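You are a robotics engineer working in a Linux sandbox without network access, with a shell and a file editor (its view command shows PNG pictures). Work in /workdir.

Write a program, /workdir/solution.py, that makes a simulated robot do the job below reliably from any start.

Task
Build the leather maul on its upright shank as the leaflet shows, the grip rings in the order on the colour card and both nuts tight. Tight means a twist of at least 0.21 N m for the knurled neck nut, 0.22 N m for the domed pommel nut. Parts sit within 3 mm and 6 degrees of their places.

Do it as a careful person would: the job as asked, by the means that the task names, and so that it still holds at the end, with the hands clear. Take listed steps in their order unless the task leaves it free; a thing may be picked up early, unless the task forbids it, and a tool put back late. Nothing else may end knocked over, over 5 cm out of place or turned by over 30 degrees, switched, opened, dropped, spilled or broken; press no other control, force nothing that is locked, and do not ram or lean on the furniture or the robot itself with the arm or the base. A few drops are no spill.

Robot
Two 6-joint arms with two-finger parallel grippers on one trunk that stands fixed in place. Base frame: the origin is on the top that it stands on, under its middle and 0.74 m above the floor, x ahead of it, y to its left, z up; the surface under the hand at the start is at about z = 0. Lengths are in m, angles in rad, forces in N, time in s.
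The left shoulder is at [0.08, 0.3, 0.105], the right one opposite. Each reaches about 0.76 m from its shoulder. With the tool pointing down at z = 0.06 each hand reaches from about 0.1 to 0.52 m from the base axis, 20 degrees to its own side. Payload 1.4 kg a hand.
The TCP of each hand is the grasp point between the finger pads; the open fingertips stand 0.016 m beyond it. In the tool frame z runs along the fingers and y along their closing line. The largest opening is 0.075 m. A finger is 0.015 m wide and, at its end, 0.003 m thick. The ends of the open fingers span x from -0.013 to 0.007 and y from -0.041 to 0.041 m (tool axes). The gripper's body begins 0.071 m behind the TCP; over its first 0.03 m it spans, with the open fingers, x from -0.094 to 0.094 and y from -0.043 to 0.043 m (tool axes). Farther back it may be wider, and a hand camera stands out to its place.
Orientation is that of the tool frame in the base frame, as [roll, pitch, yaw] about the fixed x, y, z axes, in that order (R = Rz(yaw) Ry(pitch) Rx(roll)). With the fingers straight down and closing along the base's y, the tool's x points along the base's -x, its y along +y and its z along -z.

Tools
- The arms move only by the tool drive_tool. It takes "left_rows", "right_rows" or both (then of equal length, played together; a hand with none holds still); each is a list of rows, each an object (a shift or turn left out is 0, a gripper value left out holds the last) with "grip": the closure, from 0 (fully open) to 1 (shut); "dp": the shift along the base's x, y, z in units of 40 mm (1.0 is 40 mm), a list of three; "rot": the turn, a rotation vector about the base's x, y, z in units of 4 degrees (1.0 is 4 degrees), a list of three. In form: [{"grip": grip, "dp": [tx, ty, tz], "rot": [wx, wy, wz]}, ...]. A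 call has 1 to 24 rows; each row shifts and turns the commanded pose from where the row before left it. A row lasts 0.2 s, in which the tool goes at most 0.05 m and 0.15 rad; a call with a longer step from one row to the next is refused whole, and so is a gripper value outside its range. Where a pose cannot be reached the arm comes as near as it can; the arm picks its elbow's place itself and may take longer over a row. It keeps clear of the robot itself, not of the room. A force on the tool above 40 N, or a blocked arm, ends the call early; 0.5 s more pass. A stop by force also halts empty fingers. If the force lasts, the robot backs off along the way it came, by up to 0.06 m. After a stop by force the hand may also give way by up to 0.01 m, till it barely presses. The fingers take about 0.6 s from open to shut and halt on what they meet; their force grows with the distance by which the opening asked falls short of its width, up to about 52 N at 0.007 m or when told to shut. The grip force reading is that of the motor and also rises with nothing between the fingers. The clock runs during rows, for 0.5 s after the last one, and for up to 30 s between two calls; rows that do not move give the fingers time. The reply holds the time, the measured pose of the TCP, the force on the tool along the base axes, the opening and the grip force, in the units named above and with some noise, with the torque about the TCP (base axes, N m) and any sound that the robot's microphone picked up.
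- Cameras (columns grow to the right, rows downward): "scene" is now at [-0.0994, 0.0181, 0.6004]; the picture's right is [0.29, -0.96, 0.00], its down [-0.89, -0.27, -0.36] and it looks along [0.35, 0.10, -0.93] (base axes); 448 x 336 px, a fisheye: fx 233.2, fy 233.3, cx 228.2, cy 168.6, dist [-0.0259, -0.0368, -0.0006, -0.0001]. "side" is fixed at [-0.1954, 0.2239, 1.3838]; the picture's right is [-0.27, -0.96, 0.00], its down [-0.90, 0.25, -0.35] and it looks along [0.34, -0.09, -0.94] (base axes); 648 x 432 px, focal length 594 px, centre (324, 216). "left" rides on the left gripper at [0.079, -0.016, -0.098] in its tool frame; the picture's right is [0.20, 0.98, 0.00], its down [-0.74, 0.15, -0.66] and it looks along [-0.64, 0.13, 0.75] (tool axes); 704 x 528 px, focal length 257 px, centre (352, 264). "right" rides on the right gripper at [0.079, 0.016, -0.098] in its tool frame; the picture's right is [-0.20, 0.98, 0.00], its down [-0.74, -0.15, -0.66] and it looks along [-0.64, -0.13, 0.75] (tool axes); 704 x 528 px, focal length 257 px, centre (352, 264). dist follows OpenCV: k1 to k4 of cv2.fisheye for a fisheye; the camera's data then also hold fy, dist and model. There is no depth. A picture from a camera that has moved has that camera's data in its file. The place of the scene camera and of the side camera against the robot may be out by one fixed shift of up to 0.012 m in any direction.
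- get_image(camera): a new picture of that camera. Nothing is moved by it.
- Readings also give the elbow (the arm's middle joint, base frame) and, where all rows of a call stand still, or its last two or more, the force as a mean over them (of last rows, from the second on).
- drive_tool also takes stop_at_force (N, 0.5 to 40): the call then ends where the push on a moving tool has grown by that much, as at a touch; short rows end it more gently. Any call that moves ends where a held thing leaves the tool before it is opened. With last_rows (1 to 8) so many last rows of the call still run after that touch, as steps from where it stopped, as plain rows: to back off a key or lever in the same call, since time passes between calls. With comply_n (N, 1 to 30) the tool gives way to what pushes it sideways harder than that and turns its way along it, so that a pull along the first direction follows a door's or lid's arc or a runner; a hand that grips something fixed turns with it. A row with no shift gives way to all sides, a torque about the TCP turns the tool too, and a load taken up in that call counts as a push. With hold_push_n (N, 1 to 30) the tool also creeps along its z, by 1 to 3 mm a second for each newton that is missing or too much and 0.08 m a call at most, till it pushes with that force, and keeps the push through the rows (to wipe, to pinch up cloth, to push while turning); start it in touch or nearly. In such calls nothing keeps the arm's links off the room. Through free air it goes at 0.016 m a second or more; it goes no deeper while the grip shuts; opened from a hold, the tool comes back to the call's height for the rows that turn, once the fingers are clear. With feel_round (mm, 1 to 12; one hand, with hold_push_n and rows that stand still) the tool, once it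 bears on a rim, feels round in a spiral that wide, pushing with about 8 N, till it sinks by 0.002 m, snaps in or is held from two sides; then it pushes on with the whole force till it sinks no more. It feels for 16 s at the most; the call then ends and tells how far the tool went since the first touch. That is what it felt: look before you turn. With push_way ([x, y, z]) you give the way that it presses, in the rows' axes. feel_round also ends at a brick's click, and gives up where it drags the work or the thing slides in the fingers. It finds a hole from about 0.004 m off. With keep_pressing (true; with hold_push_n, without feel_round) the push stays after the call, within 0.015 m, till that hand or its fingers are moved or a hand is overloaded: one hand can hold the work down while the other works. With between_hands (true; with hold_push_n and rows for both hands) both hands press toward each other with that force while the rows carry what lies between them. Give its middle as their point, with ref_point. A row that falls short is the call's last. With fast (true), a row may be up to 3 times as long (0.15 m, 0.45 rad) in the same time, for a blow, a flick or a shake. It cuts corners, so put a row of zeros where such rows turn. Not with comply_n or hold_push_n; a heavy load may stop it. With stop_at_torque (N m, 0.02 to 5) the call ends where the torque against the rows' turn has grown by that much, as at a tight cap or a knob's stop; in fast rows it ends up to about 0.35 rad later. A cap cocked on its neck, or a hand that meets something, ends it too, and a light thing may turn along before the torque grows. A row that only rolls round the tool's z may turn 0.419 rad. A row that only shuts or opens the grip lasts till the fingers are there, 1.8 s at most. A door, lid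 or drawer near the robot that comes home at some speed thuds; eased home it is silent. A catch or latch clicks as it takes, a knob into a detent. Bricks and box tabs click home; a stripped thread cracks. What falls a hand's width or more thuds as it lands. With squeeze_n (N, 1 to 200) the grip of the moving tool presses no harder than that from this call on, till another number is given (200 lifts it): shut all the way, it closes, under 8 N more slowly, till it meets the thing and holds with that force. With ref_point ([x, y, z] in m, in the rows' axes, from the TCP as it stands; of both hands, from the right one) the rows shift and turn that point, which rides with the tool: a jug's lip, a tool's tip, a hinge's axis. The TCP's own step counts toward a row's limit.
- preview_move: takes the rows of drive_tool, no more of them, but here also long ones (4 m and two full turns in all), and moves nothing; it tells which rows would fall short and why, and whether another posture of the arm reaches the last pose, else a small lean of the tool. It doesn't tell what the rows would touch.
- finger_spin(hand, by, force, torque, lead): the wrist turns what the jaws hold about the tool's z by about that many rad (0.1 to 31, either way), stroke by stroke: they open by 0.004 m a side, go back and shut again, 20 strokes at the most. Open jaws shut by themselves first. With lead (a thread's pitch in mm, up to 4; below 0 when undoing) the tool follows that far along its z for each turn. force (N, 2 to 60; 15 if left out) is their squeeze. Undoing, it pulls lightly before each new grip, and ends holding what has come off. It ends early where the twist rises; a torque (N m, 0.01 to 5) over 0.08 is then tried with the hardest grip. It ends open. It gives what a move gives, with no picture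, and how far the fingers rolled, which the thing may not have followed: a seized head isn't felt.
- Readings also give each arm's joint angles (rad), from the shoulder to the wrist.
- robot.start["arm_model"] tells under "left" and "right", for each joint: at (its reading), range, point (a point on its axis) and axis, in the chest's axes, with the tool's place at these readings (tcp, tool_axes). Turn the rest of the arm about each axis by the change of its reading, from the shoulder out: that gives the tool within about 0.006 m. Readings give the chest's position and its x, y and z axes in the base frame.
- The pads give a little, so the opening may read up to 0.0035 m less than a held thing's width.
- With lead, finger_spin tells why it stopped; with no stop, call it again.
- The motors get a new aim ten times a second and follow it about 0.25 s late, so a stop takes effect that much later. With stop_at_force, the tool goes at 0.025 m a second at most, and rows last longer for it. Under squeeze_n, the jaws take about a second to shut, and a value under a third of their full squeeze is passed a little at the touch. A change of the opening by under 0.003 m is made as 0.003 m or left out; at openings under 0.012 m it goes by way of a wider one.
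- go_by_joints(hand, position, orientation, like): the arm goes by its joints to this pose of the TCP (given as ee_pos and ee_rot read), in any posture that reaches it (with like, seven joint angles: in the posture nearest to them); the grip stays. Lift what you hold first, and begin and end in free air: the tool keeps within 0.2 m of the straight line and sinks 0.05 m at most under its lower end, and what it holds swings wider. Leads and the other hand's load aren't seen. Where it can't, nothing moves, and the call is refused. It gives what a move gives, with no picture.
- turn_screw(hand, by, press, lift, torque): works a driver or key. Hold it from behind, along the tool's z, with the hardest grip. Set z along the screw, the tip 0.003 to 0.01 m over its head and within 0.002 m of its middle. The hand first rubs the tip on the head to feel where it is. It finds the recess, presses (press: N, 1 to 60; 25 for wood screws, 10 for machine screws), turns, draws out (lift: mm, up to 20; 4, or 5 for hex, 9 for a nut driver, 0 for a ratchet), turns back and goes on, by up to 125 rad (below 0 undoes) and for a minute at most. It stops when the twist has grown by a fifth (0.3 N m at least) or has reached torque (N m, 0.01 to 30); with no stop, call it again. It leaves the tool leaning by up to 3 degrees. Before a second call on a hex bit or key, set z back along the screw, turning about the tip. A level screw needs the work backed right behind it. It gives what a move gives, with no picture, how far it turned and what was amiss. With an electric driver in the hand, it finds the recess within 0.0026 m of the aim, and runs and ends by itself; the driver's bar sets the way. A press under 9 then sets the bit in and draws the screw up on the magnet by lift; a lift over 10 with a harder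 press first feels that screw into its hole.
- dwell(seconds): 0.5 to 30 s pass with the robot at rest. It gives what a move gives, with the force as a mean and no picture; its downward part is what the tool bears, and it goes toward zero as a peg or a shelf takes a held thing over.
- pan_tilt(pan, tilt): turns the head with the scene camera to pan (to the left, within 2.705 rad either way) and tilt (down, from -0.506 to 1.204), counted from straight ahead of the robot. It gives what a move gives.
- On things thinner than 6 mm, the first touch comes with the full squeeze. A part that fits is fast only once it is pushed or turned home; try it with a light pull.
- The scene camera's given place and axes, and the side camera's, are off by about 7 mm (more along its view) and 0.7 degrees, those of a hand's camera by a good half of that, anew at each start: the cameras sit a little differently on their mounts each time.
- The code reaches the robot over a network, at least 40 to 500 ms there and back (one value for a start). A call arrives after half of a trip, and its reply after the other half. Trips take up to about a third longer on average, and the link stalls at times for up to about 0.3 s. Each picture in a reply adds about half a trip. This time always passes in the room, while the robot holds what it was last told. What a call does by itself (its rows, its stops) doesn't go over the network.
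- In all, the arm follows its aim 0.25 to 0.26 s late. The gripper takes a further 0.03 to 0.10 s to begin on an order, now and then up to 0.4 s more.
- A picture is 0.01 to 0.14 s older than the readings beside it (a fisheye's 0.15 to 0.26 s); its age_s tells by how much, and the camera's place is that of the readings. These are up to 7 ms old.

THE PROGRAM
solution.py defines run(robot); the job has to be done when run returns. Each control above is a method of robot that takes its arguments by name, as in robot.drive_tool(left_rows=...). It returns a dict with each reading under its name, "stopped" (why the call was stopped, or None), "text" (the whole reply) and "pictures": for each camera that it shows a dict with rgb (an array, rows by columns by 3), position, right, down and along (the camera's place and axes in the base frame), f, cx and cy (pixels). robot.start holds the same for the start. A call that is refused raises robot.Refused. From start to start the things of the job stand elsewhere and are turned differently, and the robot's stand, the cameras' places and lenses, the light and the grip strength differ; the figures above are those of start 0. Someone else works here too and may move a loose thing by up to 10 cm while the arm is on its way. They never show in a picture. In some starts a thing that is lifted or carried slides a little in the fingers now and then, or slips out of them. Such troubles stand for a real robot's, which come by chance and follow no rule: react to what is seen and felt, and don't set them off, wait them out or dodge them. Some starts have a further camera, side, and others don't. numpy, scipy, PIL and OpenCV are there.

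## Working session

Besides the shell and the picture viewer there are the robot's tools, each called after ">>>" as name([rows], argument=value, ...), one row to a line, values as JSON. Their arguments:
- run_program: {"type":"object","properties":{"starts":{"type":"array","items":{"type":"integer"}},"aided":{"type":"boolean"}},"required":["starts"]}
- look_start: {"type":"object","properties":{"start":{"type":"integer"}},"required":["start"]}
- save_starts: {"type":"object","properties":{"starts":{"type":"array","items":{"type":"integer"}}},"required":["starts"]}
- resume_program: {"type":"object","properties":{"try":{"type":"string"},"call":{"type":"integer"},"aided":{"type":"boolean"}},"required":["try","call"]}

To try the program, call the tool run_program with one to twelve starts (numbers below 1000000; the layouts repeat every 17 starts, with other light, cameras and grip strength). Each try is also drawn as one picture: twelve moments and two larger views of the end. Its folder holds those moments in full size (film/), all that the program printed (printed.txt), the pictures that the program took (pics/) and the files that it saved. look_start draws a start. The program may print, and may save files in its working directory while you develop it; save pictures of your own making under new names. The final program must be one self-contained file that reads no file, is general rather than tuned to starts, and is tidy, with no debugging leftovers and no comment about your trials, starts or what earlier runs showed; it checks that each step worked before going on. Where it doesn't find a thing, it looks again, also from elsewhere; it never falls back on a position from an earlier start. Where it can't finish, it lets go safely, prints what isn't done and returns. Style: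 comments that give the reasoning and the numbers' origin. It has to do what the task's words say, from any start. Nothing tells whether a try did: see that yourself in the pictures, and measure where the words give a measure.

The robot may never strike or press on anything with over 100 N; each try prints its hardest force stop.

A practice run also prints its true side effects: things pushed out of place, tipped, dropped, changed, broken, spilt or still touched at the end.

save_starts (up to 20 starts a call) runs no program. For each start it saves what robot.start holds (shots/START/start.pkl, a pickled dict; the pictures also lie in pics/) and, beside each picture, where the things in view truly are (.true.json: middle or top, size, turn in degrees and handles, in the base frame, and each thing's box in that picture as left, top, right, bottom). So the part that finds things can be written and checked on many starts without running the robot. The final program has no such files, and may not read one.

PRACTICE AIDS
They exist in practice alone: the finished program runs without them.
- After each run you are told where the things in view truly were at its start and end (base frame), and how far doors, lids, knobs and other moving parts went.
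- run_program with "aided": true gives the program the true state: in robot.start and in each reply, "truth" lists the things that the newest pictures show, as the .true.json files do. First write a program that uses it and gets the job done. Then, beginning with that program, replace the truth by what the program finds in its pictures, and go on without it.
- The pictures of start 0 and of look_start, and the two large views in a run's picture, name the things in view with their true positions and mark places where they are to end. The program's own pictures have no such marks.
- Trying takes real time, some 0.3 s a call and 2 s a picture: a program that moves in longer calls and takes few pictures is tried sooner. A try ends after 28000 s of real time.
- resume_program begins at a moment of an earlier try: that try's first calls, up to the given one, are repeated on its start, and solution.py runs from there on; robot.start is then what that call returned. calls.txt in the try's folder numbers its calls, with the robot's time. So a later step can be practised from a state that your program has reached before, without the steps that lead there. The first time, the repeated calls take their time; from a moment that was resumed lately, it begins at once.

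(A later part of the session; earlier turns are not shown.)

```bash
cd /workdir/src; sed -n 1,330p p7_job.py
```

```text
from p6_look import *  # build


# ---------------------------------------------------------------------------- the job

FINGERTIPS = np.array([0, 0, 0.015])      # the point between the fingertips, in tool axes
PADS = np.array([0, 0, 0.007])            # the point that takes a nut on the shank
HOVER = 0.010                             # a part is lined up this far over the shank's tip
# The tool cannot stand upright as high as the tip, and from 35 degrees on its camera comes too
# near the table at a flat part. So parts are taken at a slant, and threaded at the same one.
SLANTS = np.array([30, 35, 25, 40]) * DEG
HEAD_SLANTS = np.array([55, 50, 45, 40, 35, 30]) * DEG
ANY_SLANTS = np.array([30, 20, 10, 0, -10, -20, -30]) * DEG
FIRST_TURN = 60 * DEG                     # lets the pommel's thread catch
# For each nut: the twist asked for (N m), its thread's lead, and how far over its final middle
# it is gripped at first and at last. The neck nut is gripped high, as the fingers have to stay
# over the wide washer; the pommel is gripped low, as they would slip off its dome.
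NUTS = {NECK_NUT: (0.21, 0.00175, 0.009, 0.0045), POMMEL: (0.22, 0.00125, 0.005, -0.001)}
RISEN = 0.17                              # a twist (N m) above what the joints' friction gives


class Load:
    """A part in a hand. `centre` and `axes` are its pose in tool axes, `home` the place, yaw and
    pitch at which it was taken."""

    def __init__(self, shape, centre, axes, home):
        self.shape, self.centre, self.axes, self.home = shape, centre, axes, home


def heading(R):
    """The level direction in which a tool with a level closing line leans."""
    return np.cross(R[..., 1], UP)


def yaw_from(R, yaw):
    """The angle from the compass direction `yaw` to the tool's heading."""
    x, y, _ = heading(R) @ turn(2, yaw)
    return np.arctan2(y, x)


def opening(shape):
    return min(2 * shape.radius + 0.016, FULL_GAP)


class Builder(Finder):
    """Takes the parts, threads them on the shank and tightens the nuts."""

    def __init__(self, robot):
        super().__init__(robot, Map(robot.start))
        self.done = 0                     # parts that are on the shank, nuts only once tight
        self.begin_part()

    def begin_part(self):
        self.lost_at = None               # where the present part was last known to be
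        self.maybe_on = False             # whether it was let go or lost over the shank
        self.caution = 0.001              # space to be kept beside the balls that cover the hand
        self.tried = []                   # arm, place and tool axes of each attempt at the present part
        self.swung = []                   # arm and pitch of each attempt to work it on the shank

    # ---- planning

    def rate(self, arm, xy, path, yaw, pitch, shape, touching):
        """Merit, for each yaw and pitch, of taking the fingertips through `path`, which lists
        distance back from xy, height and added yaw. It is above 0 if the joints have room and
        nothing is touched."""
        R = np.array([aim(yaw + turned, pitch) for _, _, turned in path])
        points = np.array([at_height(xy, z) - back * heading(axes) for (back, z, _), axes in zip(path, R)])
        q, room = arm.solve(points - R @ FINGERTIPS, R)
        free = self.room.clearance(arm, q, opening(shape), touching, alone=True)
        return np.minimum((room - 0.05) / 0.25, (free - self.caution) / 0.015).min(0).clip(None, 1)

    def novelty(self, arm, xy, yaw, pitch):
        """An attempt that failed counts against those like it, so that the next one differs."""
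        R, factor = aim(yaw, pitch), np.ones(np.shape(yaw))
        for other, place, before in self.tried:
            if other is arm and norm(place - xy) < 0.02:
                factor = factor * np.where(norm(rotvec(R @ before.T)) < 0.3, 0.4, 1)
        return factor

    def best_yaws(self, arm, xy, path, pitches, shape, touching):
        """For each pitch the best yaw, as square to the arm as may be, and its merit."""
        aside = np.arange(-84, 85, 7) * DEG
        yaws = np.arctan2(*(xy - arm.foot[:2])[::-1]) + aside
        ways = grid(yaws, pitches).T
        merit = self.rate(arm, xy, path, *ways, shape, touching) * self.novelty(arm, xy, *ways)
        merit = merit.reshape(len(yaws), -1) * (1 - 0.15 * abs(aside[:, None]))
        return yaws[merit.argmax(0)], merit.max(0)

    def at_table(self, arm, xy, shape, pitches, touching):
        return self.best_yaws(arm, xy, [(0, shape.hold + rise, 0) for rise in (0, 0.03, 0.06)], pitches, shape, touching)

    def at_shank(self, arm, shape, pitches):
        on = TIP + shape.hold
        first = FIRST_TURN / 2 * (shape is POMMEL)
        path = [(0.07, on + HOVER + 0.01, first), (0, on + HOVER + 0.005, first)]
        if shape is POMMEL:
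            path += [(0, on + HOVER, -first), (0.05, on, -first)]
        else:
            # Whether the fingers clear the rod is seen to when the part is let down.
            path += [(0.05, max(TIP - 0.09, self.room.built) + shape.hold, 0)]
        return self.best_yaws(arm, self.room.plate.xy, path, pitches, shape, self.room.plate)

    def direct_plan(self, xy, shape, touching):
        """Merit, arm, pitch and the yaws at table and shank for taking a part straight to its place."""
        pitches, plans = HEAD_SLANTS if shape is HEAD else SLANTS, []
        for arm in self.room.arms:
            there, take = self.at_table(arm, xy, shape, pitches, touching)
            here, thread = self.at_shank(arm, shape, pitches)
            merit = np.minimum(take, thread) * (1 - 0.08 * np.arange(len(pitches)))
            k = merit.argmax()
            plans.append((merit[k], arm, pitches[k], there[k], here[k]))
        return max(plans, key=lambda plan: plan[0])

    def free_spot(self, arm, thing, pitch, better_than):
        """Where this arm can set the part down so that it can then be taken to the shank, and the yaw."""
        # Between the arms' feet and the shank there is sure to be table.
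        spots = grid(np.arange(0.14, 0.43, 0.02), np.arange(-0.34, 0.35, 0.02))
        space = self.room.distance(at_height(spots, 0), thing) - thing.shape.radius
        order = np.argsort(norm(spots - self.room.plate.xy) + 0.5 * abs(norm(spots - arm.foot[:2]) - 0.3) - 2 * space.clip(0, 0.05))
        for xy in spots[order][space[order] > 0.025][:90:3]:
            yaw, merit = self.at_table(arm, xy, thing.shape, [pitch], thing)
            if merit[0] > 0.2 and self.direct_plan(xy, thing.shape, thing)[0] > better_than:
                return xy, yaw[0]
        return None

    def relay_plan(self, thing, better_than):
        """Arm, yaw and pitch for taking a part that cannot go straight to the shank, and the
        place and yaw for setting it down where it can; or None."""
        plans = []
        for arm in self.room.arms:
            yaws, merits = self.at_table(arm, thing.xy, thing.shape, ANY_SLANTS, thing)
            plans += [(merit, arm, yaw, pitch) for merit, yaw, pitch in zip(merits, yaws, ANY_SLANTS) if merit > 0]
        for _, arm, yaw, pitch in sorted(plans, key=lambda plan: -plan[0])[:6]:
            spot = self.free_spot(arm, thing, pitch, better_than)
            if spot:
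                return arm, yaw, pitch, spot
        return None

    def swing_plan(self, shape, height):
        """Arm, pitch and the first and last yaw of the longest free clockwise swing round the
        shank, 110 degrees at most. The flatter the hand, the better its wrist lies for the twist."""
        xy, plans = self.room.plate.xy, []
        path = [(0, height - 0.005, 0), (0, height + 0.005, 0), (0.02, height - 0.005, 0)]
        for pitch in np.array([55, 50, 45, 40]) * DEG:
            for arm in self.room.arms:
                yaws = np.arctan2(*(xy - arm.foot[:2])[::-1]) + np.arange(90, -91, -5) * DEG
                merit = self.rate(arm, xy, path, yaws, np.full(len(yaws), pitch), shape, self.room.plate)
                spans = [(k, k + steps) for steps in range(6, 23) for k in range(len(yaws) - steps)]
                spans = [(a, b) for a, b in spans if merit[a:b + 1].min() > 0.3]
                if spans:
                    a, b = max(spans, key=lambda span: span[1] - span[0] - 0.01 * abs(sum(span) + 1 - len(yaws)))
                    # Stretched far out, an arm strays from its path and drags the shank along.
                    worth = (b - a) * 0.6 ** self.swung.count((arm, pitch)) - 40 * norm(xy - arm.foot[:2])
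                    plans.append((worth, arm, pitch, yaws[[a, b]]))
        if not plans:
            raise Trouble(f"no hand can swing round the {shape.name}")
        return max(plans, key=lambda plan: plan[0])[1:]

    # ---- taking and setting down

    def holds(self, arm):
        """The pads give up to 3.5 mm; a part taken off its middle leaves a narrower gap."""
        return bool(arm.load) and -0.004 < arm.gap - 2 * arm.load.shape.radius < 0.002

    def take(self, arm, index, thing, yaw, pitch):
        """Grip the part and lift it a little, after a last look at it from above."""
        room, shape, R = self.room, thing.shape, aim(yaw, pitch)
        self.tried.append((arm, thing.xy, R))
        down = at_height(thing.xy, shape.hold) - R @ FINGERTIPS
        postures = arm.solve(down + np.array([[0.0], [0.06]]) * UP, np.array([R, R]))[0]
        self.make_way(room.other(arm), postures)
        self.grip(arm, opening(shape))
        # The tall head fits into the picture only from farther off.
        if shape is not HEAD:
            self.go(arm, postures[1])
        if not (shape is not HEAD and thing in room.add_look(self.view(arm)) or self.inspect(arm, thing)):
            room.things, self.lost_at = [t for t in room.things if t is not thing], thing.xy
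            raise Trouble(f"the {shape.name} is no longer where it was")
        if thing not in room.choices(index):
            raise Trouble(f"from close by that is not the {shape.name} wanted")
        if self.rate(arm, thing.xy, [(0, shape.hold, 0)], yaw, pitch, shape, thing) < -0.2:
            raise Trouble(f"something has come in the way beside the {shape.name}")
        # This last sighting shares most of its errors with the posture that follows.
        centre = at_height(thing.sightings[-1].xy, shape.middle)
        down = at_height(centre, shape.hold) - R @ FINGERTIPS
        self.go(arm, arm.solve(down + 0.06 * UP, R)[0], within=0.1)
        self.slide(arm, down + 0.025 * UP, R)
        self.settle(arm, down + 0.025 * UP, R, 0.002, 2)
        self.slide(arm, down, R, step=0.008)
        # The fingertips are to touch the table; pressed on harder, they would jam as they shut.
        for _ in range(3):
            if arm.force[2] < 4:
                self.settle(arm, down, R, 0.001, 1)
        note('take', shape.name, arm.hand, round(yaw / DEG), round(pitch / DEG), 'off', (arm.tool()[0] - down) * 1e3, 'map', (thing.xy - centre[:2]) * 1e3)  # dev
        if arm.tool()[0][2] > down[2] + 0.004:
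            raise Trouble(f"the fingers do not get down beside the {shape.name}")
        room.things, self.lost_at = [t for t in room.things if t is not thing], thing.xy
        self.grip(arm, 0, squeeze=45 if shape is HEAD else 30)
        p, R = arm.tool()
        arm.load = Load(shape, (centre - p) @ R * [1, 0, 1], R.T, (thing.xy, yaw, pitch))
        if not self.holds(arm):
            arm.load = None
            raise Trouble(f"the fingers did not close on the {shape.name}")
        self.slide(arm, p + 0.04 * UP, R)
        note('gap', arm.gap * 1e3)  # dev
        if not self.holds(arm):
            raise Trouble(f"the {shape.name} did not stay in the fingers")

    def set_down(self, arm, xy, yaw, pitch):
        """Stand the part on the table, and look at it there."""
        shape, R = arm.load.shape, aim(yaw, pitch)
        down = at_height(xy, shape.middle) - R @ arm.load.centre
        postures = arm.solve(down + np.array([[0.0], [0.05]]) * UP, np.array([R, R]))[0]
        self.make_way(self.room.other(arm), postures)
        self.go(arm, postures[1])
        self.slide(arm, down + 0.012 * UP, R)
        self.settle(arm, down + 0.012 * UP, R, 0.002, 2)
        self.slide(arm, down - 0.002 * UP, R, step=0.004)
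        self.grip(arm, opening(shape))
        arm.load, self.lost_at = None, xy
        self.slide(arm, down + 0.06 * UP, R)
        self.room.add_look(self.view(arm))

    # ---- threading

    def low_way(self, arm, goal, yaw, pitch):
        """Postures for three legs that take the TCP to `goal` with the part level: low over the
        table, straight up and across; or None. A part that falls far onto an edge can roll off
        the table, so it is raised only near the goal, and over a bare spot."""
        p, R = arm.tool()
        first = yaw + yaw_from(R, yaw)
        spots = np.vstack([p[:2], goal[:2] + grid(*[np.arange(-0.18, 0.181, 0.02)] * 2)])
        space = self.room.distance(at_height(spots, 0)) - arm.load.shape.radius
        order = np.argsort(norm(spots - goal[:2]) + 0.2 * norm(spots - p[:2]) - 2 * space.clip(0, 0.035))
        for spot in spots[order][space[order] > 0.015][:120]:
            for midway in (yaw, (first + yaw) / 2, first):
                corners = np.array([[*p, first], [*spot, p[2] + 0.012, midway], [*spot, goal[2] + 0.01, yaw], [*goal, yaw]])
                # A row goes 0.025 m or turns 0.1 rad at most.
                counts = (norm(np.diff(corners, axis=0) / [0.025, 0.025, 0.025, 0.1]) + 1).astype(int)
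                path = np.vstack([np.linspace(a, b, count + 1)[1:] for a, b, count in zip(corners, corners[1:], counts)])
                q, room = arm.solve(path[:, :3], aim(path[:, 3], np.full(len(path), pitch)))
                if room.min() > 0.03:
                    low, high = np.split(q, [counts[:2].sum()])
                    # Leaving the place where the part lay, the hand has to gain its 12 mm gradually.
                    if ((self.room.clearance(arm, low, alone=True) > np.minimum(0.004 * np.arange(len(low)), 0.012)).all()
                            and (self.room.clearance(arm, high, touching=self.room.plate, alone=True) > 0.005).all()):
                        return np.split(q, np.cumsum(counts)[:2])
        return None

    def carry(self, arm, goal, yaw, pitch):
        """Bring the TCP to `goal` over the shank. The load makes the arm sag, so its height is
        put right before the last stretch, which passes over the tip."""
        other, R = self.room.other(arm), aim(yaw, pitch)
        legs = self.low_way(arm, goal, yaw, pitch)
        postures = np.vstack(legs or [arm.solve(goal, R)[0]])
        self.make_way(other, postures)
        note('carry', legs and [len(leg) for leg in legs], self.room.clearance(arm, postures, touching=self.room.plate).min())  # dev
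        if legs and self.room.clearance(arm, postures, touching=self.room.plate).min() > -0.002:
            beside = arm.tool(legs[1][-1])
            for leg in legs[:2]:
                self.pass_through(arm, leg)
        else:
            beside = goal - 0.07 * heading(R) + 0.008 * UP, R
            self.go(arm, arm.solve(*beside)[0])
        self.settle(arm, *beside, 0.003, 2)
        self.slide(arm, goal, R, step=0.02)

    def post_watcher(self, arm, used):
        """Bring the other hand's camera to where it sees part and rod from the side, unlike the
        `used` postures; False if there is no such place."""
        room, watcher, now = self.room, self.room.other(arm), arm.q
        p, R = arm.tool()
        lowered = arm.solve(p - 0.08 * UP, R)[0]
        points = at_height(room.plate.xy, TIP) + np.array([[0, 0, -0.03], [0, 0, 0.025]])

        def merit(ray):
            square = abs(unit(ray[:, :2]) @ R[:2, 1])
            slope = np.arcsin(-unit(ray)[:, 2])
            return (square > 0.6) * square * np.exp(-((norm(ray) - 0.17) / 0.15) ** 2 - ((slope - 0.25) / 0.5) ** 2)

        def leaves_room(q):
            arm.q = lowered
            free = room.clearance(watcher, q) > 0.02
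            arm.q = now
            return free

        return self.look_at(watcher, points, merit, used, 0.09, leaves_room)

    def misalignment(self, arm, watched):
        """The level shift that brings the part over the rod, and where the rod stands. Each camera
        measures the rod against the part across its own line of sight, so its calibration drops
        out. What no camera shows is taken from the map."""
        room, load = self.room, arm.load
        p, R = arm.tool()
        centre = p + R @ load.centre
        lines, rod_at, part_at = [R[:, 1], heading(R)], np.zeros(2), np.zeros(2)
        for k, viewer in enumerate((arm, room.other(arm))[:1 + watched]):
            view = self.view(viewer)
            rod = view.rod(room.plate.xy, max(room.built + 0.002, TIP - 0.055))
            # The fingers centre the part in their own camera's view.
            part = self.part_seen(arm, view) if k else 0
            note('   rod', viewer.hand, rod and rod * 1e3, 'range', norm(centre - view.p))  # dev
            dump(view, arm, room, rod or 0, part or 0, 0)  # dev
            if rod is not None and part is not None:
                lines[k], rod_at[k], part_at[k] = view.across(centre), rod, part
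        rod_xy, part_xy = (np.linalg.solve(np.array(lines)[:, :2], offsets) for offsets in (rod_at, part_at))
        return at_height(room.plate.xy + rod_xy - centre[:2] - part_xy, 0), room.plate.xy + rod_xy

    def part_seen(self, arm, view):
        """How far across the view the bottom of the held part shows from where it should be; None
        if it does not show. It may have slid in the fingers, or turned about their closing line."""
        load = arm.load
        p, R = arm.tool()
        centre = p + R @ load.centre
        across = view.across(centre)
        near_finger = min((p + arm.finger(side) @ R.T for side in (1, -1)), key=lambda corners: norm(corners.mean(0) - view.p))
        shifts = grid(np.arange(-0.01, 0.0101, 0.00025), np.arange(-0.01, 0.0101, 0.0005))
        tilts = np.arange(-15, 16, 3) * DEG
        axes = R @ turn(1, tilts) @ load.axes
        scores = np.array([view.seek(centre + load.shape.points @ each.T, shifts @ [across, UP], near_finger) for each in axes])
        # Of fits that are nearly as good, the one nearest to how the part was taken is likeliest.
        scores -= 0.05 * (norm(shifts) / 0.008) ** 2 + 0.04 * (tilts[:, None] / (12 * DEG)) ** 2
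        tilt, k = np.unravel_index(scores.argmax(), scores.shape)
        note('   part', shifts[k] * 1e3, tilts[tilt] / DEG, scores.max())  # dev
        if scores.max() < 0.4:
            return None
        if abs(tilts[tilt]) > 10 * DEG:
            raise Trouble(f"the {load.shape.name} has turned in the fingers")
        return shifts[k, 0] - load.shape.middle * axes[tilt, :, 2] @ across
```

```bash
cd /workdir/src; sed -n 331,620p p7_job.py
```

```text
    def thread(self, arm, yaw, pitch):
        """Bring the part over the shank, line it up and start it down the rod. Returns where the
        TCP is when the part is level with the tip."""
        room, shape = self.room, arm.load.shape
        self.tried.append((arm, room.plate.xy, aim(yaw, pitch)))
        yaw += FIRST_TURN / 2 * (shape is POMMEL)
        R = aim(yaw, pitch)
        hover = at_height(room.plate.xy, TIP + HOVER + shape.middle) - R @ arm.load.centre
        self.carry(arm, hover, yaw, pitch)
        # Pressing 12 mm past a miss takes about 4 N, and leaves the hand within 3 mm of the tip.
        depth, posts = 0.008 if shape is POMMEL else 0.012, []
        for _ in range(3):
            watched = self.post_watcher(arm, posts)
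            posts.append(room.other(arm).q)
            for _ in range(3):
                self.settle(arm, hover, R, 0.0015, 3)
                shift, rod = self.misalignment(arm, watched)
                hover = at_height(arm.tool()[0] + shift, hover[2])
                note('align', shift * 1e3)  # dev
                if norm(shift) < 0.004:
                    break
            touch = hover - HOVER * UP
            self.settle(arm, touch + 0.006 * UP, R, 0.0006, 5)
            note('aimed', (arm.tool()[0] - touch) * 1e3)  # dev
            true_state(self, arm)  # dev
            self.slide(arm, touch - depth * UP, R, step=0.0016)
            sunk = touch[2] - arm.tool()[0][2]
            note('sunk', sunk * 1e3, (arm.tool()[0] - touch) * 1e3, arm.force)  # dev
            if not self.holds(arm):
                raise Trouble(f"the {shape.name} left the fingers")
            if self.catches(arm, yaw, pitch) if shape is POMMEL else sunk > 0.006:
                room.plate.xy = (room.plate.xy + rod) / 2
                return touch
            self.slide(arm, hover, R, step=0.005)
        raise Trouble(f"the {shape.name} does not go on the shank")

    def catches(self, arm, yaw, pitch):
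        """The pommel's blind hole takes only 4 mm of the rod, too little to tell from a miss. So
        it gets a first turn while it is pressed on, and then has to withstand a light pull."""
        self.park(self.room.other(arm))
        p, R = arm.tool()
        checkpoint(self, 'catch')  # dev
        self.orbit(arm, p + R @ arm.load.centre, arm.load.centre, (yaw, yaw - FIRST_TURN), pitch)
        p, R = arm.tool()
        self.slide(arm, p + 0.016 * UP, R, step=0.004)
        lifted = arm.tool()[0][2] - p[2]
        note('pulled', lifted * 1e3, arm.force)  # dev
        if lifted < 0.004:
            self.slide(arm, arm.tool()[0] - 0.012 * UP, R)
        return lifted < 0.004

    def let_down(self, arm, touch, yaw, pitch):
        """Take the part as far down as the gripper's body allows; it slides the rest by itself."""
        # The body begins 0.086 behind the fingertips; from 53 degrees on it passes behind the rod.
        depth = TIP - self.room.built - 0.002
        if pitch < 53 * DEG:
            depth = min(depth, 0.07 / np.cos(pitch) - 0.005 + arm.load.shape.hold)
        while touch[2] - arm.tool()[0][2] < depth - 0.004:
            before = arm.tool()[0][2]
            self.slide(arm, at_height(touch, max(before - 0.03, touch[2] - depth)), aim(yaw, pitch), step=0.006)
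            if before - arm.tool()[0][2] < 0.002 or norm(arm.force) > 15:
                break
        note('let down', (touch[2] - arm.tool()[0][2]) * 1e3, depth * 1e3, arm.force)  # dev

    def orbit(self, arm, centre, point, yaws, pitch):
        """Swing the hand round the upright through `centre`, where it keeps its own `point`.
        Returns why it was cut short, or None."""
        yaws = np.linspace(*yaws, int(abs(yaws[1] - yaws[0]) / 0.13) + 2)[1:]
        R = aim(yaws, np.full(len(yaws), pitch))
        return self.follow(arm, arm.solve(centre - R @ point, R)[0])

    def let_go(self, arm):
        """Open and draw back off the rod, as far, level and straight as the arm has room for."""
        self.grip(arm, FULL_GAP)
        arm.load = None
        p, R = arm.tool()
        back, up, turned = grid([0.07, 0.05], [0.005, 0.03, -0.02, 0.06], [0, 0.4, -0.4]).T
        ends, axes = p - back[:, None] * heading(R) + up[:, None] * UP, turn(2, turned) @ R
        q, room = arm.solve(ends, axes)
        k = np.minimum(room / 10, self.room.clearance(arm, q)).clip(None, 0.005).argmax()
        note('let go', k)  # dev
        self.slide(arm, ends[k], axes[k])

    def mount(self, index):
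        """Get one part from the table onto the shank. Returns the arm that did it, or None if the
        part has only been brought within reach."""
        shape = ORDER[index]
        things = self.find(index, self.lost_at)
        if not things:
            self.maybe_on = True
            raise Trouble(f"the {shape.name} is nowhere to be seen")
        thing = max(things, key=lambda thing: self.direct_plan(thing.xy, shape, thing)[0])
        merit, arm, pitch, there, here = self.direct_plan(thing.xy, shape, thing)
        note('plan', index, shape.name, thing.xy, merit, arm.hand)  # dev
        relay = merit < 0.15 and self.relay_plan(thing, max(2 * merit, 0.1))
        if relay:
            arm, yaw, pitch, spot = relay
            note('relay', thing.xy, spot[0])  # dev
            self.take(arm, index, thing, yaw, pitch)
            self.set_down(arm, *spot, pitch)
            return None
        if merit <= 0:
            # The balls stand out beyond the hand by some millimetres, which may then be used.
            self.caution = max(self.caution - 0.002, -0.005)
            raise Trouble(f"the {shape.name} is out of reach")
        self.take(arm, index, thing, there, pitch)
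        touch = self.thread(arm, here, pitch)
        self.maybe_on = True
        if shape is not POMMEL:
            self.let_down(arm, touch, here, pitch)
        self.let_go(arm)
        return arm

    # ---- at the shank

    def close_in(self, shape, centre):
        """Bring open fingers round a part on the shank. Returns arm, pitch and swing."""
        arm, pitch, yaws = self.swing_plan(shape, centre[2])
        note('close in', arm.hand, pitch / DEG, yaws / DEG)  # dev
        R = aim(np.linspace(*yaws, 7), np.full(7, pitch))
        self.swung.append((arm, pitch))
        self.make_way(self.room.other(arm), arm.solve(centre - R @ PADS, R)[0])
        entries, room = arm.solve(centre - R @ PADS - 0.06 * heading(R) + 0.01 * UP, R)
        k = np.minimum(room / 10, self.room.clearance(arm, entries, opening(shape))).argmax()
        self.grip(arm, opening(shape))
        self.go(arm, entries[k])
        self.slide(arm, centre - R[k] @ PADS, R[k])
        return arm, pitch, yaws

    def press_home(self, index, rise):
        """Carry a part that sticks on the rod down to its seat; False if the fingers find only the rod."""
        shape = ORDER[index]
        arm = self.close_in(shape, at_height(self.room.plate.xy, SEATS[index] + shape.height + rise))[0]
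        self.grip(arm, 0, squeeze=20)
        p, R = arm.tool()
        found = arm.gap > shape.radius
        if found:
            self.slide(arm, p - (rise + 0.004) * UP, R, step=0.004)
        self.let_go(arm)
        return found

    def stroke(self, arm, shape, centre, yaws, pitch):
        """Swing back with open fingers, shut them, and swing forward through the yaws until the
        twist rises. Returns how far it got and the twist there, or None and the way in which the
        next grip should move: 1 is up, -1 down."""
        R = aim(yaws[0], pitch)
        stopped = self.orbit(arm, centre, PADS, (yaws[0] + yaw_from(arm.tool()[1], yaws[0]), yaws[0]), pitch)
        if stopped:
            raise Trouble(f"the {arm.hand} hand cannot swing round the {shape.name} ({stopped})")
        self.settle(arm, centre - R @ PADS, R, 0.0015, 3)
        self.grip(arm, 0, squeeze=200)
        # Too wide a gap is that of the washer under the nut, too narrow a one that of its upper rim or the rod.
        excess = arm.gap - 2 * shape.radius
        result = None, np.sign(excess)
        twists = []  # dev
        for piece in zip(yaws, yaws[1:]) if -0.0022 < excess < 0.006 else []:
            slipped = self.orbit(arm, centre, PADS, piece, pitch)
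            result = (None, -1) if slipped else (yaws[0] - piece[1], arm.torque[2])
            twists.append(round(float(arm.torque[2]), 2))  # dev
            if slipped or arm.torque[2] > RISEN:
                break
        note('stroke', len(yaws) - 1, excess * 1e3, arm.gap * 1e3, twists, arm.force, (arm.tool()[0] + arm.tool()[1] @ PADS - centre) * 1e3, self.robot.log[-1][2].get(arm.hand + '_gripper_force'))  # dev
        true_nut(self, arm, shape)  # dev
        self.grip(arm, opening(shape))
        return result

    def tighten(self, index):
        """Run a nut down in long strokes and tighten it in short ones, with the hardest grip.
        On a tight nut the fingers slip round at about 0.35 N m, which the thread bears; wound up
        much further they ride off it, so the twist is read every 37 degrees or less. No stroke is
        stopped by torque, since the wound-up arm would then spring back and loosen the nut.
        Returns the arm used and whether the nut is tight."""
        shape = ORDER[index]
        wanted, lead, first, last = NUTS[shape]
        seat = at_height(self.room.plate.xy, SEATS[index] + shape.middle)
        arm, pitch, swing = self.close_in(shape, seat + first * UP)
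        long, short = np.linspace(*swing, 4), swing.mean() + np.array([13, -13]) * DEG
        # Strokes on the loose nut show the joints' friction, 0.06 N m or so, which is taken off.
        loose, tight, turns, lifts = [0.06], [], 0, []
        # Either nut is down after six turns.
        while turns < 9 and len(lifts) < 6 and len(tight) < 9 and sum(twist > wanted + 0.04 for twist in tight[1:]) < 2:
            height = max(first - lead * turns, last) + np.clip(sum(lifts), -0.005, 0.01)
            angle, found = self.stroke(arm, shape, seat + height * UP, short if tight else long, pitch)
            if angle is None:
                lifts.append(0.0025 * found)
            elif found < RISEN:
                loose, tight, turns = loose + [found], [], turns + angle / (2 * np.pi)
            else:
                tight.append(found - np.median(loose))
        self.let_go(arm)
        return arm, sum(twist > wanted for twist in tight[1:]) >= 2

    # ---- the whole

    def put_on(self, index):
        """One attempt at a place in the order; whether the part is then there for good."""
        room, shape = self.room, ORDER[index]
        arm = None if self.maybe_on else self.mount(index)
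        if not self.maybe_on:
            return False
        room.built = SEATS[index + 1]
        checkpoint(self, 'on')  # dev
        arm, tight = self.tighten(index) if shape in NUTS else (arm, False)
        rise = self.rise(index, arm)
        if tight:
            # Gap and twist tell that a nut is on and tight; the picture adds whether it is down.
            if rise is not None and rise > SEATED:
                print(f"The {shape.name} is tight, but seems to stand {1000 * rise:.0f} mm over its seat.")
            return True
        if rise is None:
            room.built, self.maybe_on, self.lost_at = SEATS[index], False, room.plate.xy
            raise Trouble(f"the {shape.name} is not on the shank")
        # A loose nut rests on the start of its thread, up to 0.01 over its seat.
        if rise > SEATED + 0.01 * (shape in NUTS) and self.press_home(index, rise):
            raise Trouble(f"the {shape.name} stuck {1000 * rise:.0f} mm over its seat")
        if shape in NUTS:
            raise Trouble(f"the {shape.name} does not get tight")
        return True

    def recover(self):
        """After a fault: get the hands empty and out of the way, an empty one first. A part that
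        is not yet on the rod goes back to where it was taken."""
        for arm in sorted(self.room.arms, key=lambda arm: bool(arm.load)):
            p, R = arm.tool()
            at_shank = bool(self.room.plate) and norm(p[:2] - self.room.plate.xy) < 0.04
            if arm.load and not self.maybe_on and (self.holds(arm) if at_shank else arm.gap > 0.005):
                if at_shank:
                    over = at_height(p, max(p[2], TIP + HOVER + arm.load.shape.middle - (R @ arm.load.centre)[2]))
                    self.settle(arm, over, R, 0.003)
                    self.slide(arm, over - 0.07 * heading(R), R)
                self.set_down(arm, *arm.load.home)
            else:
                if arm.load:
                    arm.load, self.lost_at, self.maybe_on = None, p[:2], at_shank
                if at_shank:
                    self.let_go(arm)
                self.grip(arm, FULL_GAP)
                if p[2] < 0.06:
                    self.slide(arm, at_height(p, 0.08), R)
            self.park(arm)

    def prepare(self):
        self.raise_hands()
        self.find_fixtures()
        self.survey()
        self.read_card()
        if all(self.room.assign(0)):
            self.room.things = [thing for thing in self.room.things if thing.sightings]
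        self.room.adjust()

    def build(self):
        while self.done < len(ORDER):
            for attempt in range(12):
                checkpoint(self, self.done)  # dev
                try:
                    if attempt:
                        self.recover()
                    if self.put_on(self.done):
                        break
                except Trouble as trouble:
                    print(f"Trying again: {trouble}.")
            else:
                raise Trouble(f"the {ORDER[self.done].name} could not be put on")
            self.done += 1
            self.begin_part()


def run(robot):
    builder = Builder(robot)
    try:
        builder.prepare()
        builder.build()
    except Trouble as trouble:
        print(f"Stopped: {trouble}. Not done: {', '.join(shape.name for shape in ORDER[builder.done:])}.")
    for _ in range(3):
        try:
            return builder.recover()
        except Trouble as trouble:
            print(f"While clearing the hands: {trouble}.")
```

```bash
cd /workdir/src; cat p6_look.py
```

```text
from p5_move import *  # build


# ---------------------------------------------------------------------------- finding things

# Places on the table that one of the arms can reach, 4 cm apart.
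CELLS = at_height(grid(np.arange(0, 0.62, 0.04), np.arange(-0.64, 0.65, 0.04)), 0.005)
SEATED = 0.004        # a part on its seat shows within 2 mm of it, and the next one 8 mm or more off


class Finder(Mover):
    """Moves the cameras about and keeps the map up to date."""

    def picture(self, arm):
        return self.robot.get_image(camera=arm.hand)["pictures"][arm.hand]

    def view(self, arm):
        return View(self.picture(arm), arm, self.room.table_colour)

    def overview(self, pan=0.0, tilt=1.0):
        self.robot.pan_tilt(pan=pan, tilt=tilt)
        # The fisheye's picture is up to 0.26 s old, so the head has to rest first.
        self.robot.dwell(seconds=0.5)
        return View(self.robot.get_image(camera="scene")["pictures"]["scene"], None, self.room.table_colour)

    def raise_hands(self):
        """Nothing is known of the table yet, so the hands go straight up and then back."""
        for arm in self.room.arms:
            self.grip(arm, FULL_GAP)
            self.slide(arm, at_height(arm.tool()[0], 0.27), aim(0.0, 38 * DEG), step=0.03)
            self.slide(arm, *arm.tool(self.rests(arm)[0]), step=0.03)

    def find_fixtures(self):
        """The shank's plate, the card and the leaflet, roughly, from the head's camera."""
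        far = np.arange(0.25, 0.76, 0.012), np.arange(-0.7, 0.71, 0.012), np.arange(-60, 61, 4) * DEG
        near = np.arange(0.12, 0.55, 0.008), np.arange(-0.5, 0.51, 0.008), np.arange(-90, 90, 15) * DEG
        wanted = [(Box, PLATE, plate_template(PLATE, 0.008), grid(*near)),
                  (Sign, CARD_SIZE, sign_template(CARD_SIZE, 0.012), grid(*far)),
                  (Sign, LEAFLET_SIZE, sign_template(LEAFLET_SIZE, 0.012), grid(*far))]
        best, views = [(0, None)] * 3, []
        for pan, tilt in ((0, 1.0), (0.5, 0.9), (-0.5, 0.9), (0, 0.7)):
            views.append(self.overview(pan, tilt))
            self.room.table_colour = views[0].table_colour
            for k, (kind, size, template, poses) in enumerate(wanted):
                pose, score = best_pose(views[-1:], template, poses)
                if score > best[k][0]:
                    best[k] = score, kind(pose[:2], pose[2], size)
            note('fixtures', [(round(s, 2), b.xy, round(b.yaw / DEG)) for s, b in best])  # dev
            if min(score for score, _ in best) > 0.6:
                break
        for name, (score, _) in zip(("shank", "colour card", "leaflet"), best):
            if score < 0.45:
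                raise Trouble(f"the {name} was not found")
        self.room.plate, self.room.card, self.room.leaflet = (box for _, box in best)
        self.room.add_overview(views[0])

    def scan(self, arm, points, weights, used):
        """Look from where the most of these weighted points show well, and unlike the `used`
        postures. Returns the picture and how well each point showed, or None."""
        def quality(q):
            framed, rays = arm.frames(q, points)
            steep = -unit(rays)[..., 2]
            # Within 0.3 m a ring is over 27 px wide; at 0.5 m, or under 25 degrees, its bore is lost.
            return framed * np.clip((0.5 - norm(rays)) / 0.2, 0, 1) * np.clip((steep - 0.42) / 0.2, 0, 1)

        def share(q):
            worth = quality(q) * weights
            counted = worth > 0.02 * worth.max()
            return worth[counted] @ self.room.in_sight(arm, q, points[counted]) / worth.sum()

        postures = arm.poses[:2000]
        merit = quality(postures) @ weights
        for q in used:
            merit[norm(postures - q) < 0.5] = 0
        if not self.go_to_best(arm, postures, merit, share):
            return None
        used.append(arm.q)
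        picture = self.picture(arm)
        seen = self.room.add_look(View(picture, arm, self.room.table_colour))
        note('scan', arm.hand, len(seen), 'of', len(self.room.things))  # dev
        return picture, quality(arm.q) * self.room.in_sight(arm, arm.q, points)

    def survey(self):
        """Calibrate each arm on seven pictures of the parts, then refine the fixtures' places."""
        room, views = self.room, []
        boxes = room.plate, room.card, room.leaflet
        edges = [sign.face(np.array([-0.4, 0, 0.4]) * sign.size[1], 0.005) for sign in boxes[1:]]
        marks = np.vstack([[at_height(t.xy, 0.005) for t in (*room.things, room.plate)], *edges])
        points = np.vstack([marks, CELLS])
        for arm in room.arms:
            weights = np.r_[np.ones(len(marks)), 0.04 * np.exp(-(norm(CELLS[:, :2] - room.plate.xy) / 0.35) ** 2)]
            used, pictures = [], []
            while len(used) < 7 or room.looks[arm] < 5 and len(used) < 12:
                picture, shown = self.scan(arm, points, weights, used) or (None, None)
                if picture is None:
                    break
                pictures.append(picture)
                weights *= 1 - 0.5 * shown
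            if room.looks[arm] < 3:
                raise Trouble(f"the {arm.hand} hand sees too few parts to be calibrated")
            # In the median of the pictures only the fingers stay sharp.
            room.add_fingers(View(dict(pictures[0], rgb=np.median([p["rgb"] for p in pictures], 0)), arm, room.table_colour))
            views += [(picture, arm) for picture in pictures]
            self.park(arm)
        views = [View(picture, arm, room.table_colour) for picture, arm in views]
        for box, template in zip(boxes, (plate_template, sign_template, sign_template)):
            pose = np.r_[box.xy, box.yaw]
            for slack, span in ((0.006, 0.036), (0.003, 0.006), (0.0015, 0.002)):
                around = grid(*[np.linspace(-span, span, 13)] * 2, np.linspace(-1, 1, 7) * min(span / box.size[1] * 2, 0.2))
                pose, score = best_pose(views, template(box.size, slack), pose + around)
            note('refined', score, (pose[:2] - box.xy) * 1e3, (pose[2] - box.yaw) / DEG, pose[:2] * 1e3)  # dev
            box.xy, box.yaw = pose[:2], pose[2]
        room.doubt = 0.0
        note('fingers', [len(f) for f in room.fingers.values()])  # dev

    def look_at(self, arm, points, merit, used=(), depth=0.035, allowed=lambda q: True):
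        """Take the arm to where all the points are in view, which lie at most `depth` inside
        what is looked at, and away from the `used` postures. `merit` rates lines of sight."""
        framed, rays = arm.frames(arm.poses, points)
        merit = framed.all(1) * merit(rays.mean(1)) * (1 - 0.05 * norm(arm.poses - arm.q))
        for q in used:
            merit[norm(arm.poses - q) < 0.6] = 0
        return self.go_to_best(arm, arm.poses, merit, lambda q: self.room.in_sight(arm, q, points, depth).all() and allowed(q))

    def inspect(self, arm, thing):
        """Whether the part shows at its place from a good viewpoint."""
        middle = at_height(thing.xy, thing.shape.middle)
        points = middle + 0.8 * thing.shape.bulk * np.vstack([UP, turn(2, np.arange(4) * np.pi / 2)[:, 0]])

        def merit(ray):
            return np.exp(-((norm(ray) - 0.2) / 0.1) ** 2) * np.clip(-unit(ray)[:, 2] - 0.5, 0, 0.3)

        return self.look_at(arm, points, merit, depth=2 * thing.shape.bulk) and thing in self.room.add_look(self.view(arm))

    def read_card(self):
        room = self.room
        corners = room.card.face(np.array([-0.04, 0.06, -0.04, 0.06]), np.array([0.02, 0.02, 0.13, 0.13]))
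        facing = unit(np.cross(corners[2] - corners[0], corners[1] - corners[0]))
        for arm in sorted(room.arms, key=lambda arm: norm(arm.foot[:2] - room.card.xy)):
            used = []
            while len(used) < 3 and self.look_at(arm, corners, lambda ray: unit(ray) @ facing * 0.2 / np.maximum(norm(ray), 0.2), used):
                used.append(arm.q)
                if room.read_card(self.view(arm)):
                    return
            self.park(arm)
        raise Trouble("the colour card could not be read")

    def find(self, index, near=None):
        """The parts that may take this place in the order. Each part is told from the others with
        more certainty when all are known, so the table is searched while any is missing: first
        `near` where one was lost, then wherever the head's camera shows something new."""
        room = self.room
        unseen = np.ones(len(CELLS))
        used = {arm: [] for arm in room.arms}
        for look in range(24):
            if all(room.assign(index)):
                break
            note('assign', room.costs.round(0))  # dev
            if look % 8 == (0 if near is None else 2):
                for arm in room.arms:
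                    self.park(arm)
                for pan in (0, 0.6, -0.6)[:1 + 2 * (look > 2)]:
                    room.add_overview(self.overview(pan, 1.1))
            hints = [t for t in room.things if not t.sightings]
            weights = np.exp(-(norm(CELLS[:, :2] - room.plate.xy) / 0.4) ** 2)
            if near is not None:
                weights += 10 * np.exp(-(norm(CELLS[:, :2] - near) / 0.12) ** 2)
            points = np.vstack([CELLS, *(at_height(t.xy, 0.005) for t in hints)])
            weights = np.r_[weights * unseen, np.full(len(hints), 30)]
            focus = weights @ points / weights.sum()
            # The nearer arm takes two looks out of three.
            arm = sorted(room.arms, key=lambda arm: norm(arm.foot - focus))[look % 3 == 2]
            self.park(room.other(arm))
            _, shown = self.scan(arm, points, weights, used[arm]) or (None, np.zeros(len(points)))
            unseen *= 1 - 0.85 * shown[:len(CELLS)]
            ruled_out = [t for t, well in zip(hints, shown[len(CELLS):]) if well > 0.5 and not t.sightings]
            room.things = [t for t in room.things if t not in ruled_out]
        note('assigned', room.costs.round(0))  # dev
        return room.choices(index)

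    def rise(self, index, arm):
        """How far over its seat a part shows on the shank; None if the stack ends below it. It is
        enough if `arm`, which has just left the part, sees it seated; else more views are added."""
        room, shape = self.room, ORDER[index]
        centre = at_height(room.plate.xy, SEATS[index] + shape.middle)
        rises = np.arange(-0.016, np.clip(TIP - SEATS[index], 0.03, 0.08), 0.0005)
        points = centre + np.array([[0, 0, -0.01], [0, 0, 0.03]])

        def merit(ray):
            slope = np.arcsin(-unit(ray)[:, 2])
            return np.exp(-((norm(ray) - 0.17) / 0.1) ** 2 - ((slope - 0.3) / 0.4) ** 2)

        scores, used, rise = [], {each: [] for each in room.arms}, -1
        for k, viewer in enumerate([arm] + 2 * sorted(room.arms, key=lambda each: norm(each.foot - centre))):
            if viewer and (k == 0 or self.look_at(viewer, points, merit, used[viewer], 0.05)):
                used[viewer].append(viewer.q)
                view = self.view(viewer)
                scores.append(view.stack_ends(shape, centre, rises))
                score = np.mean(scores, 0)
                # The plain head shows with a score of 0.4 or more, the other parts with 0.5 to 0.9.
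                rise = rises[score.argmax()] if score.max() > 0.33 else -1
                note('   rise', rise * 1e3, score.max(), 'this view', rises[scores[-1].argmax()] * 1e3, scores[-1].max())  # dev
                dump_seat(view, room, index, rise)  # dev
                if abs(rise) < SEATED:
                    break
        return rise if rise > -SEATED else None
```

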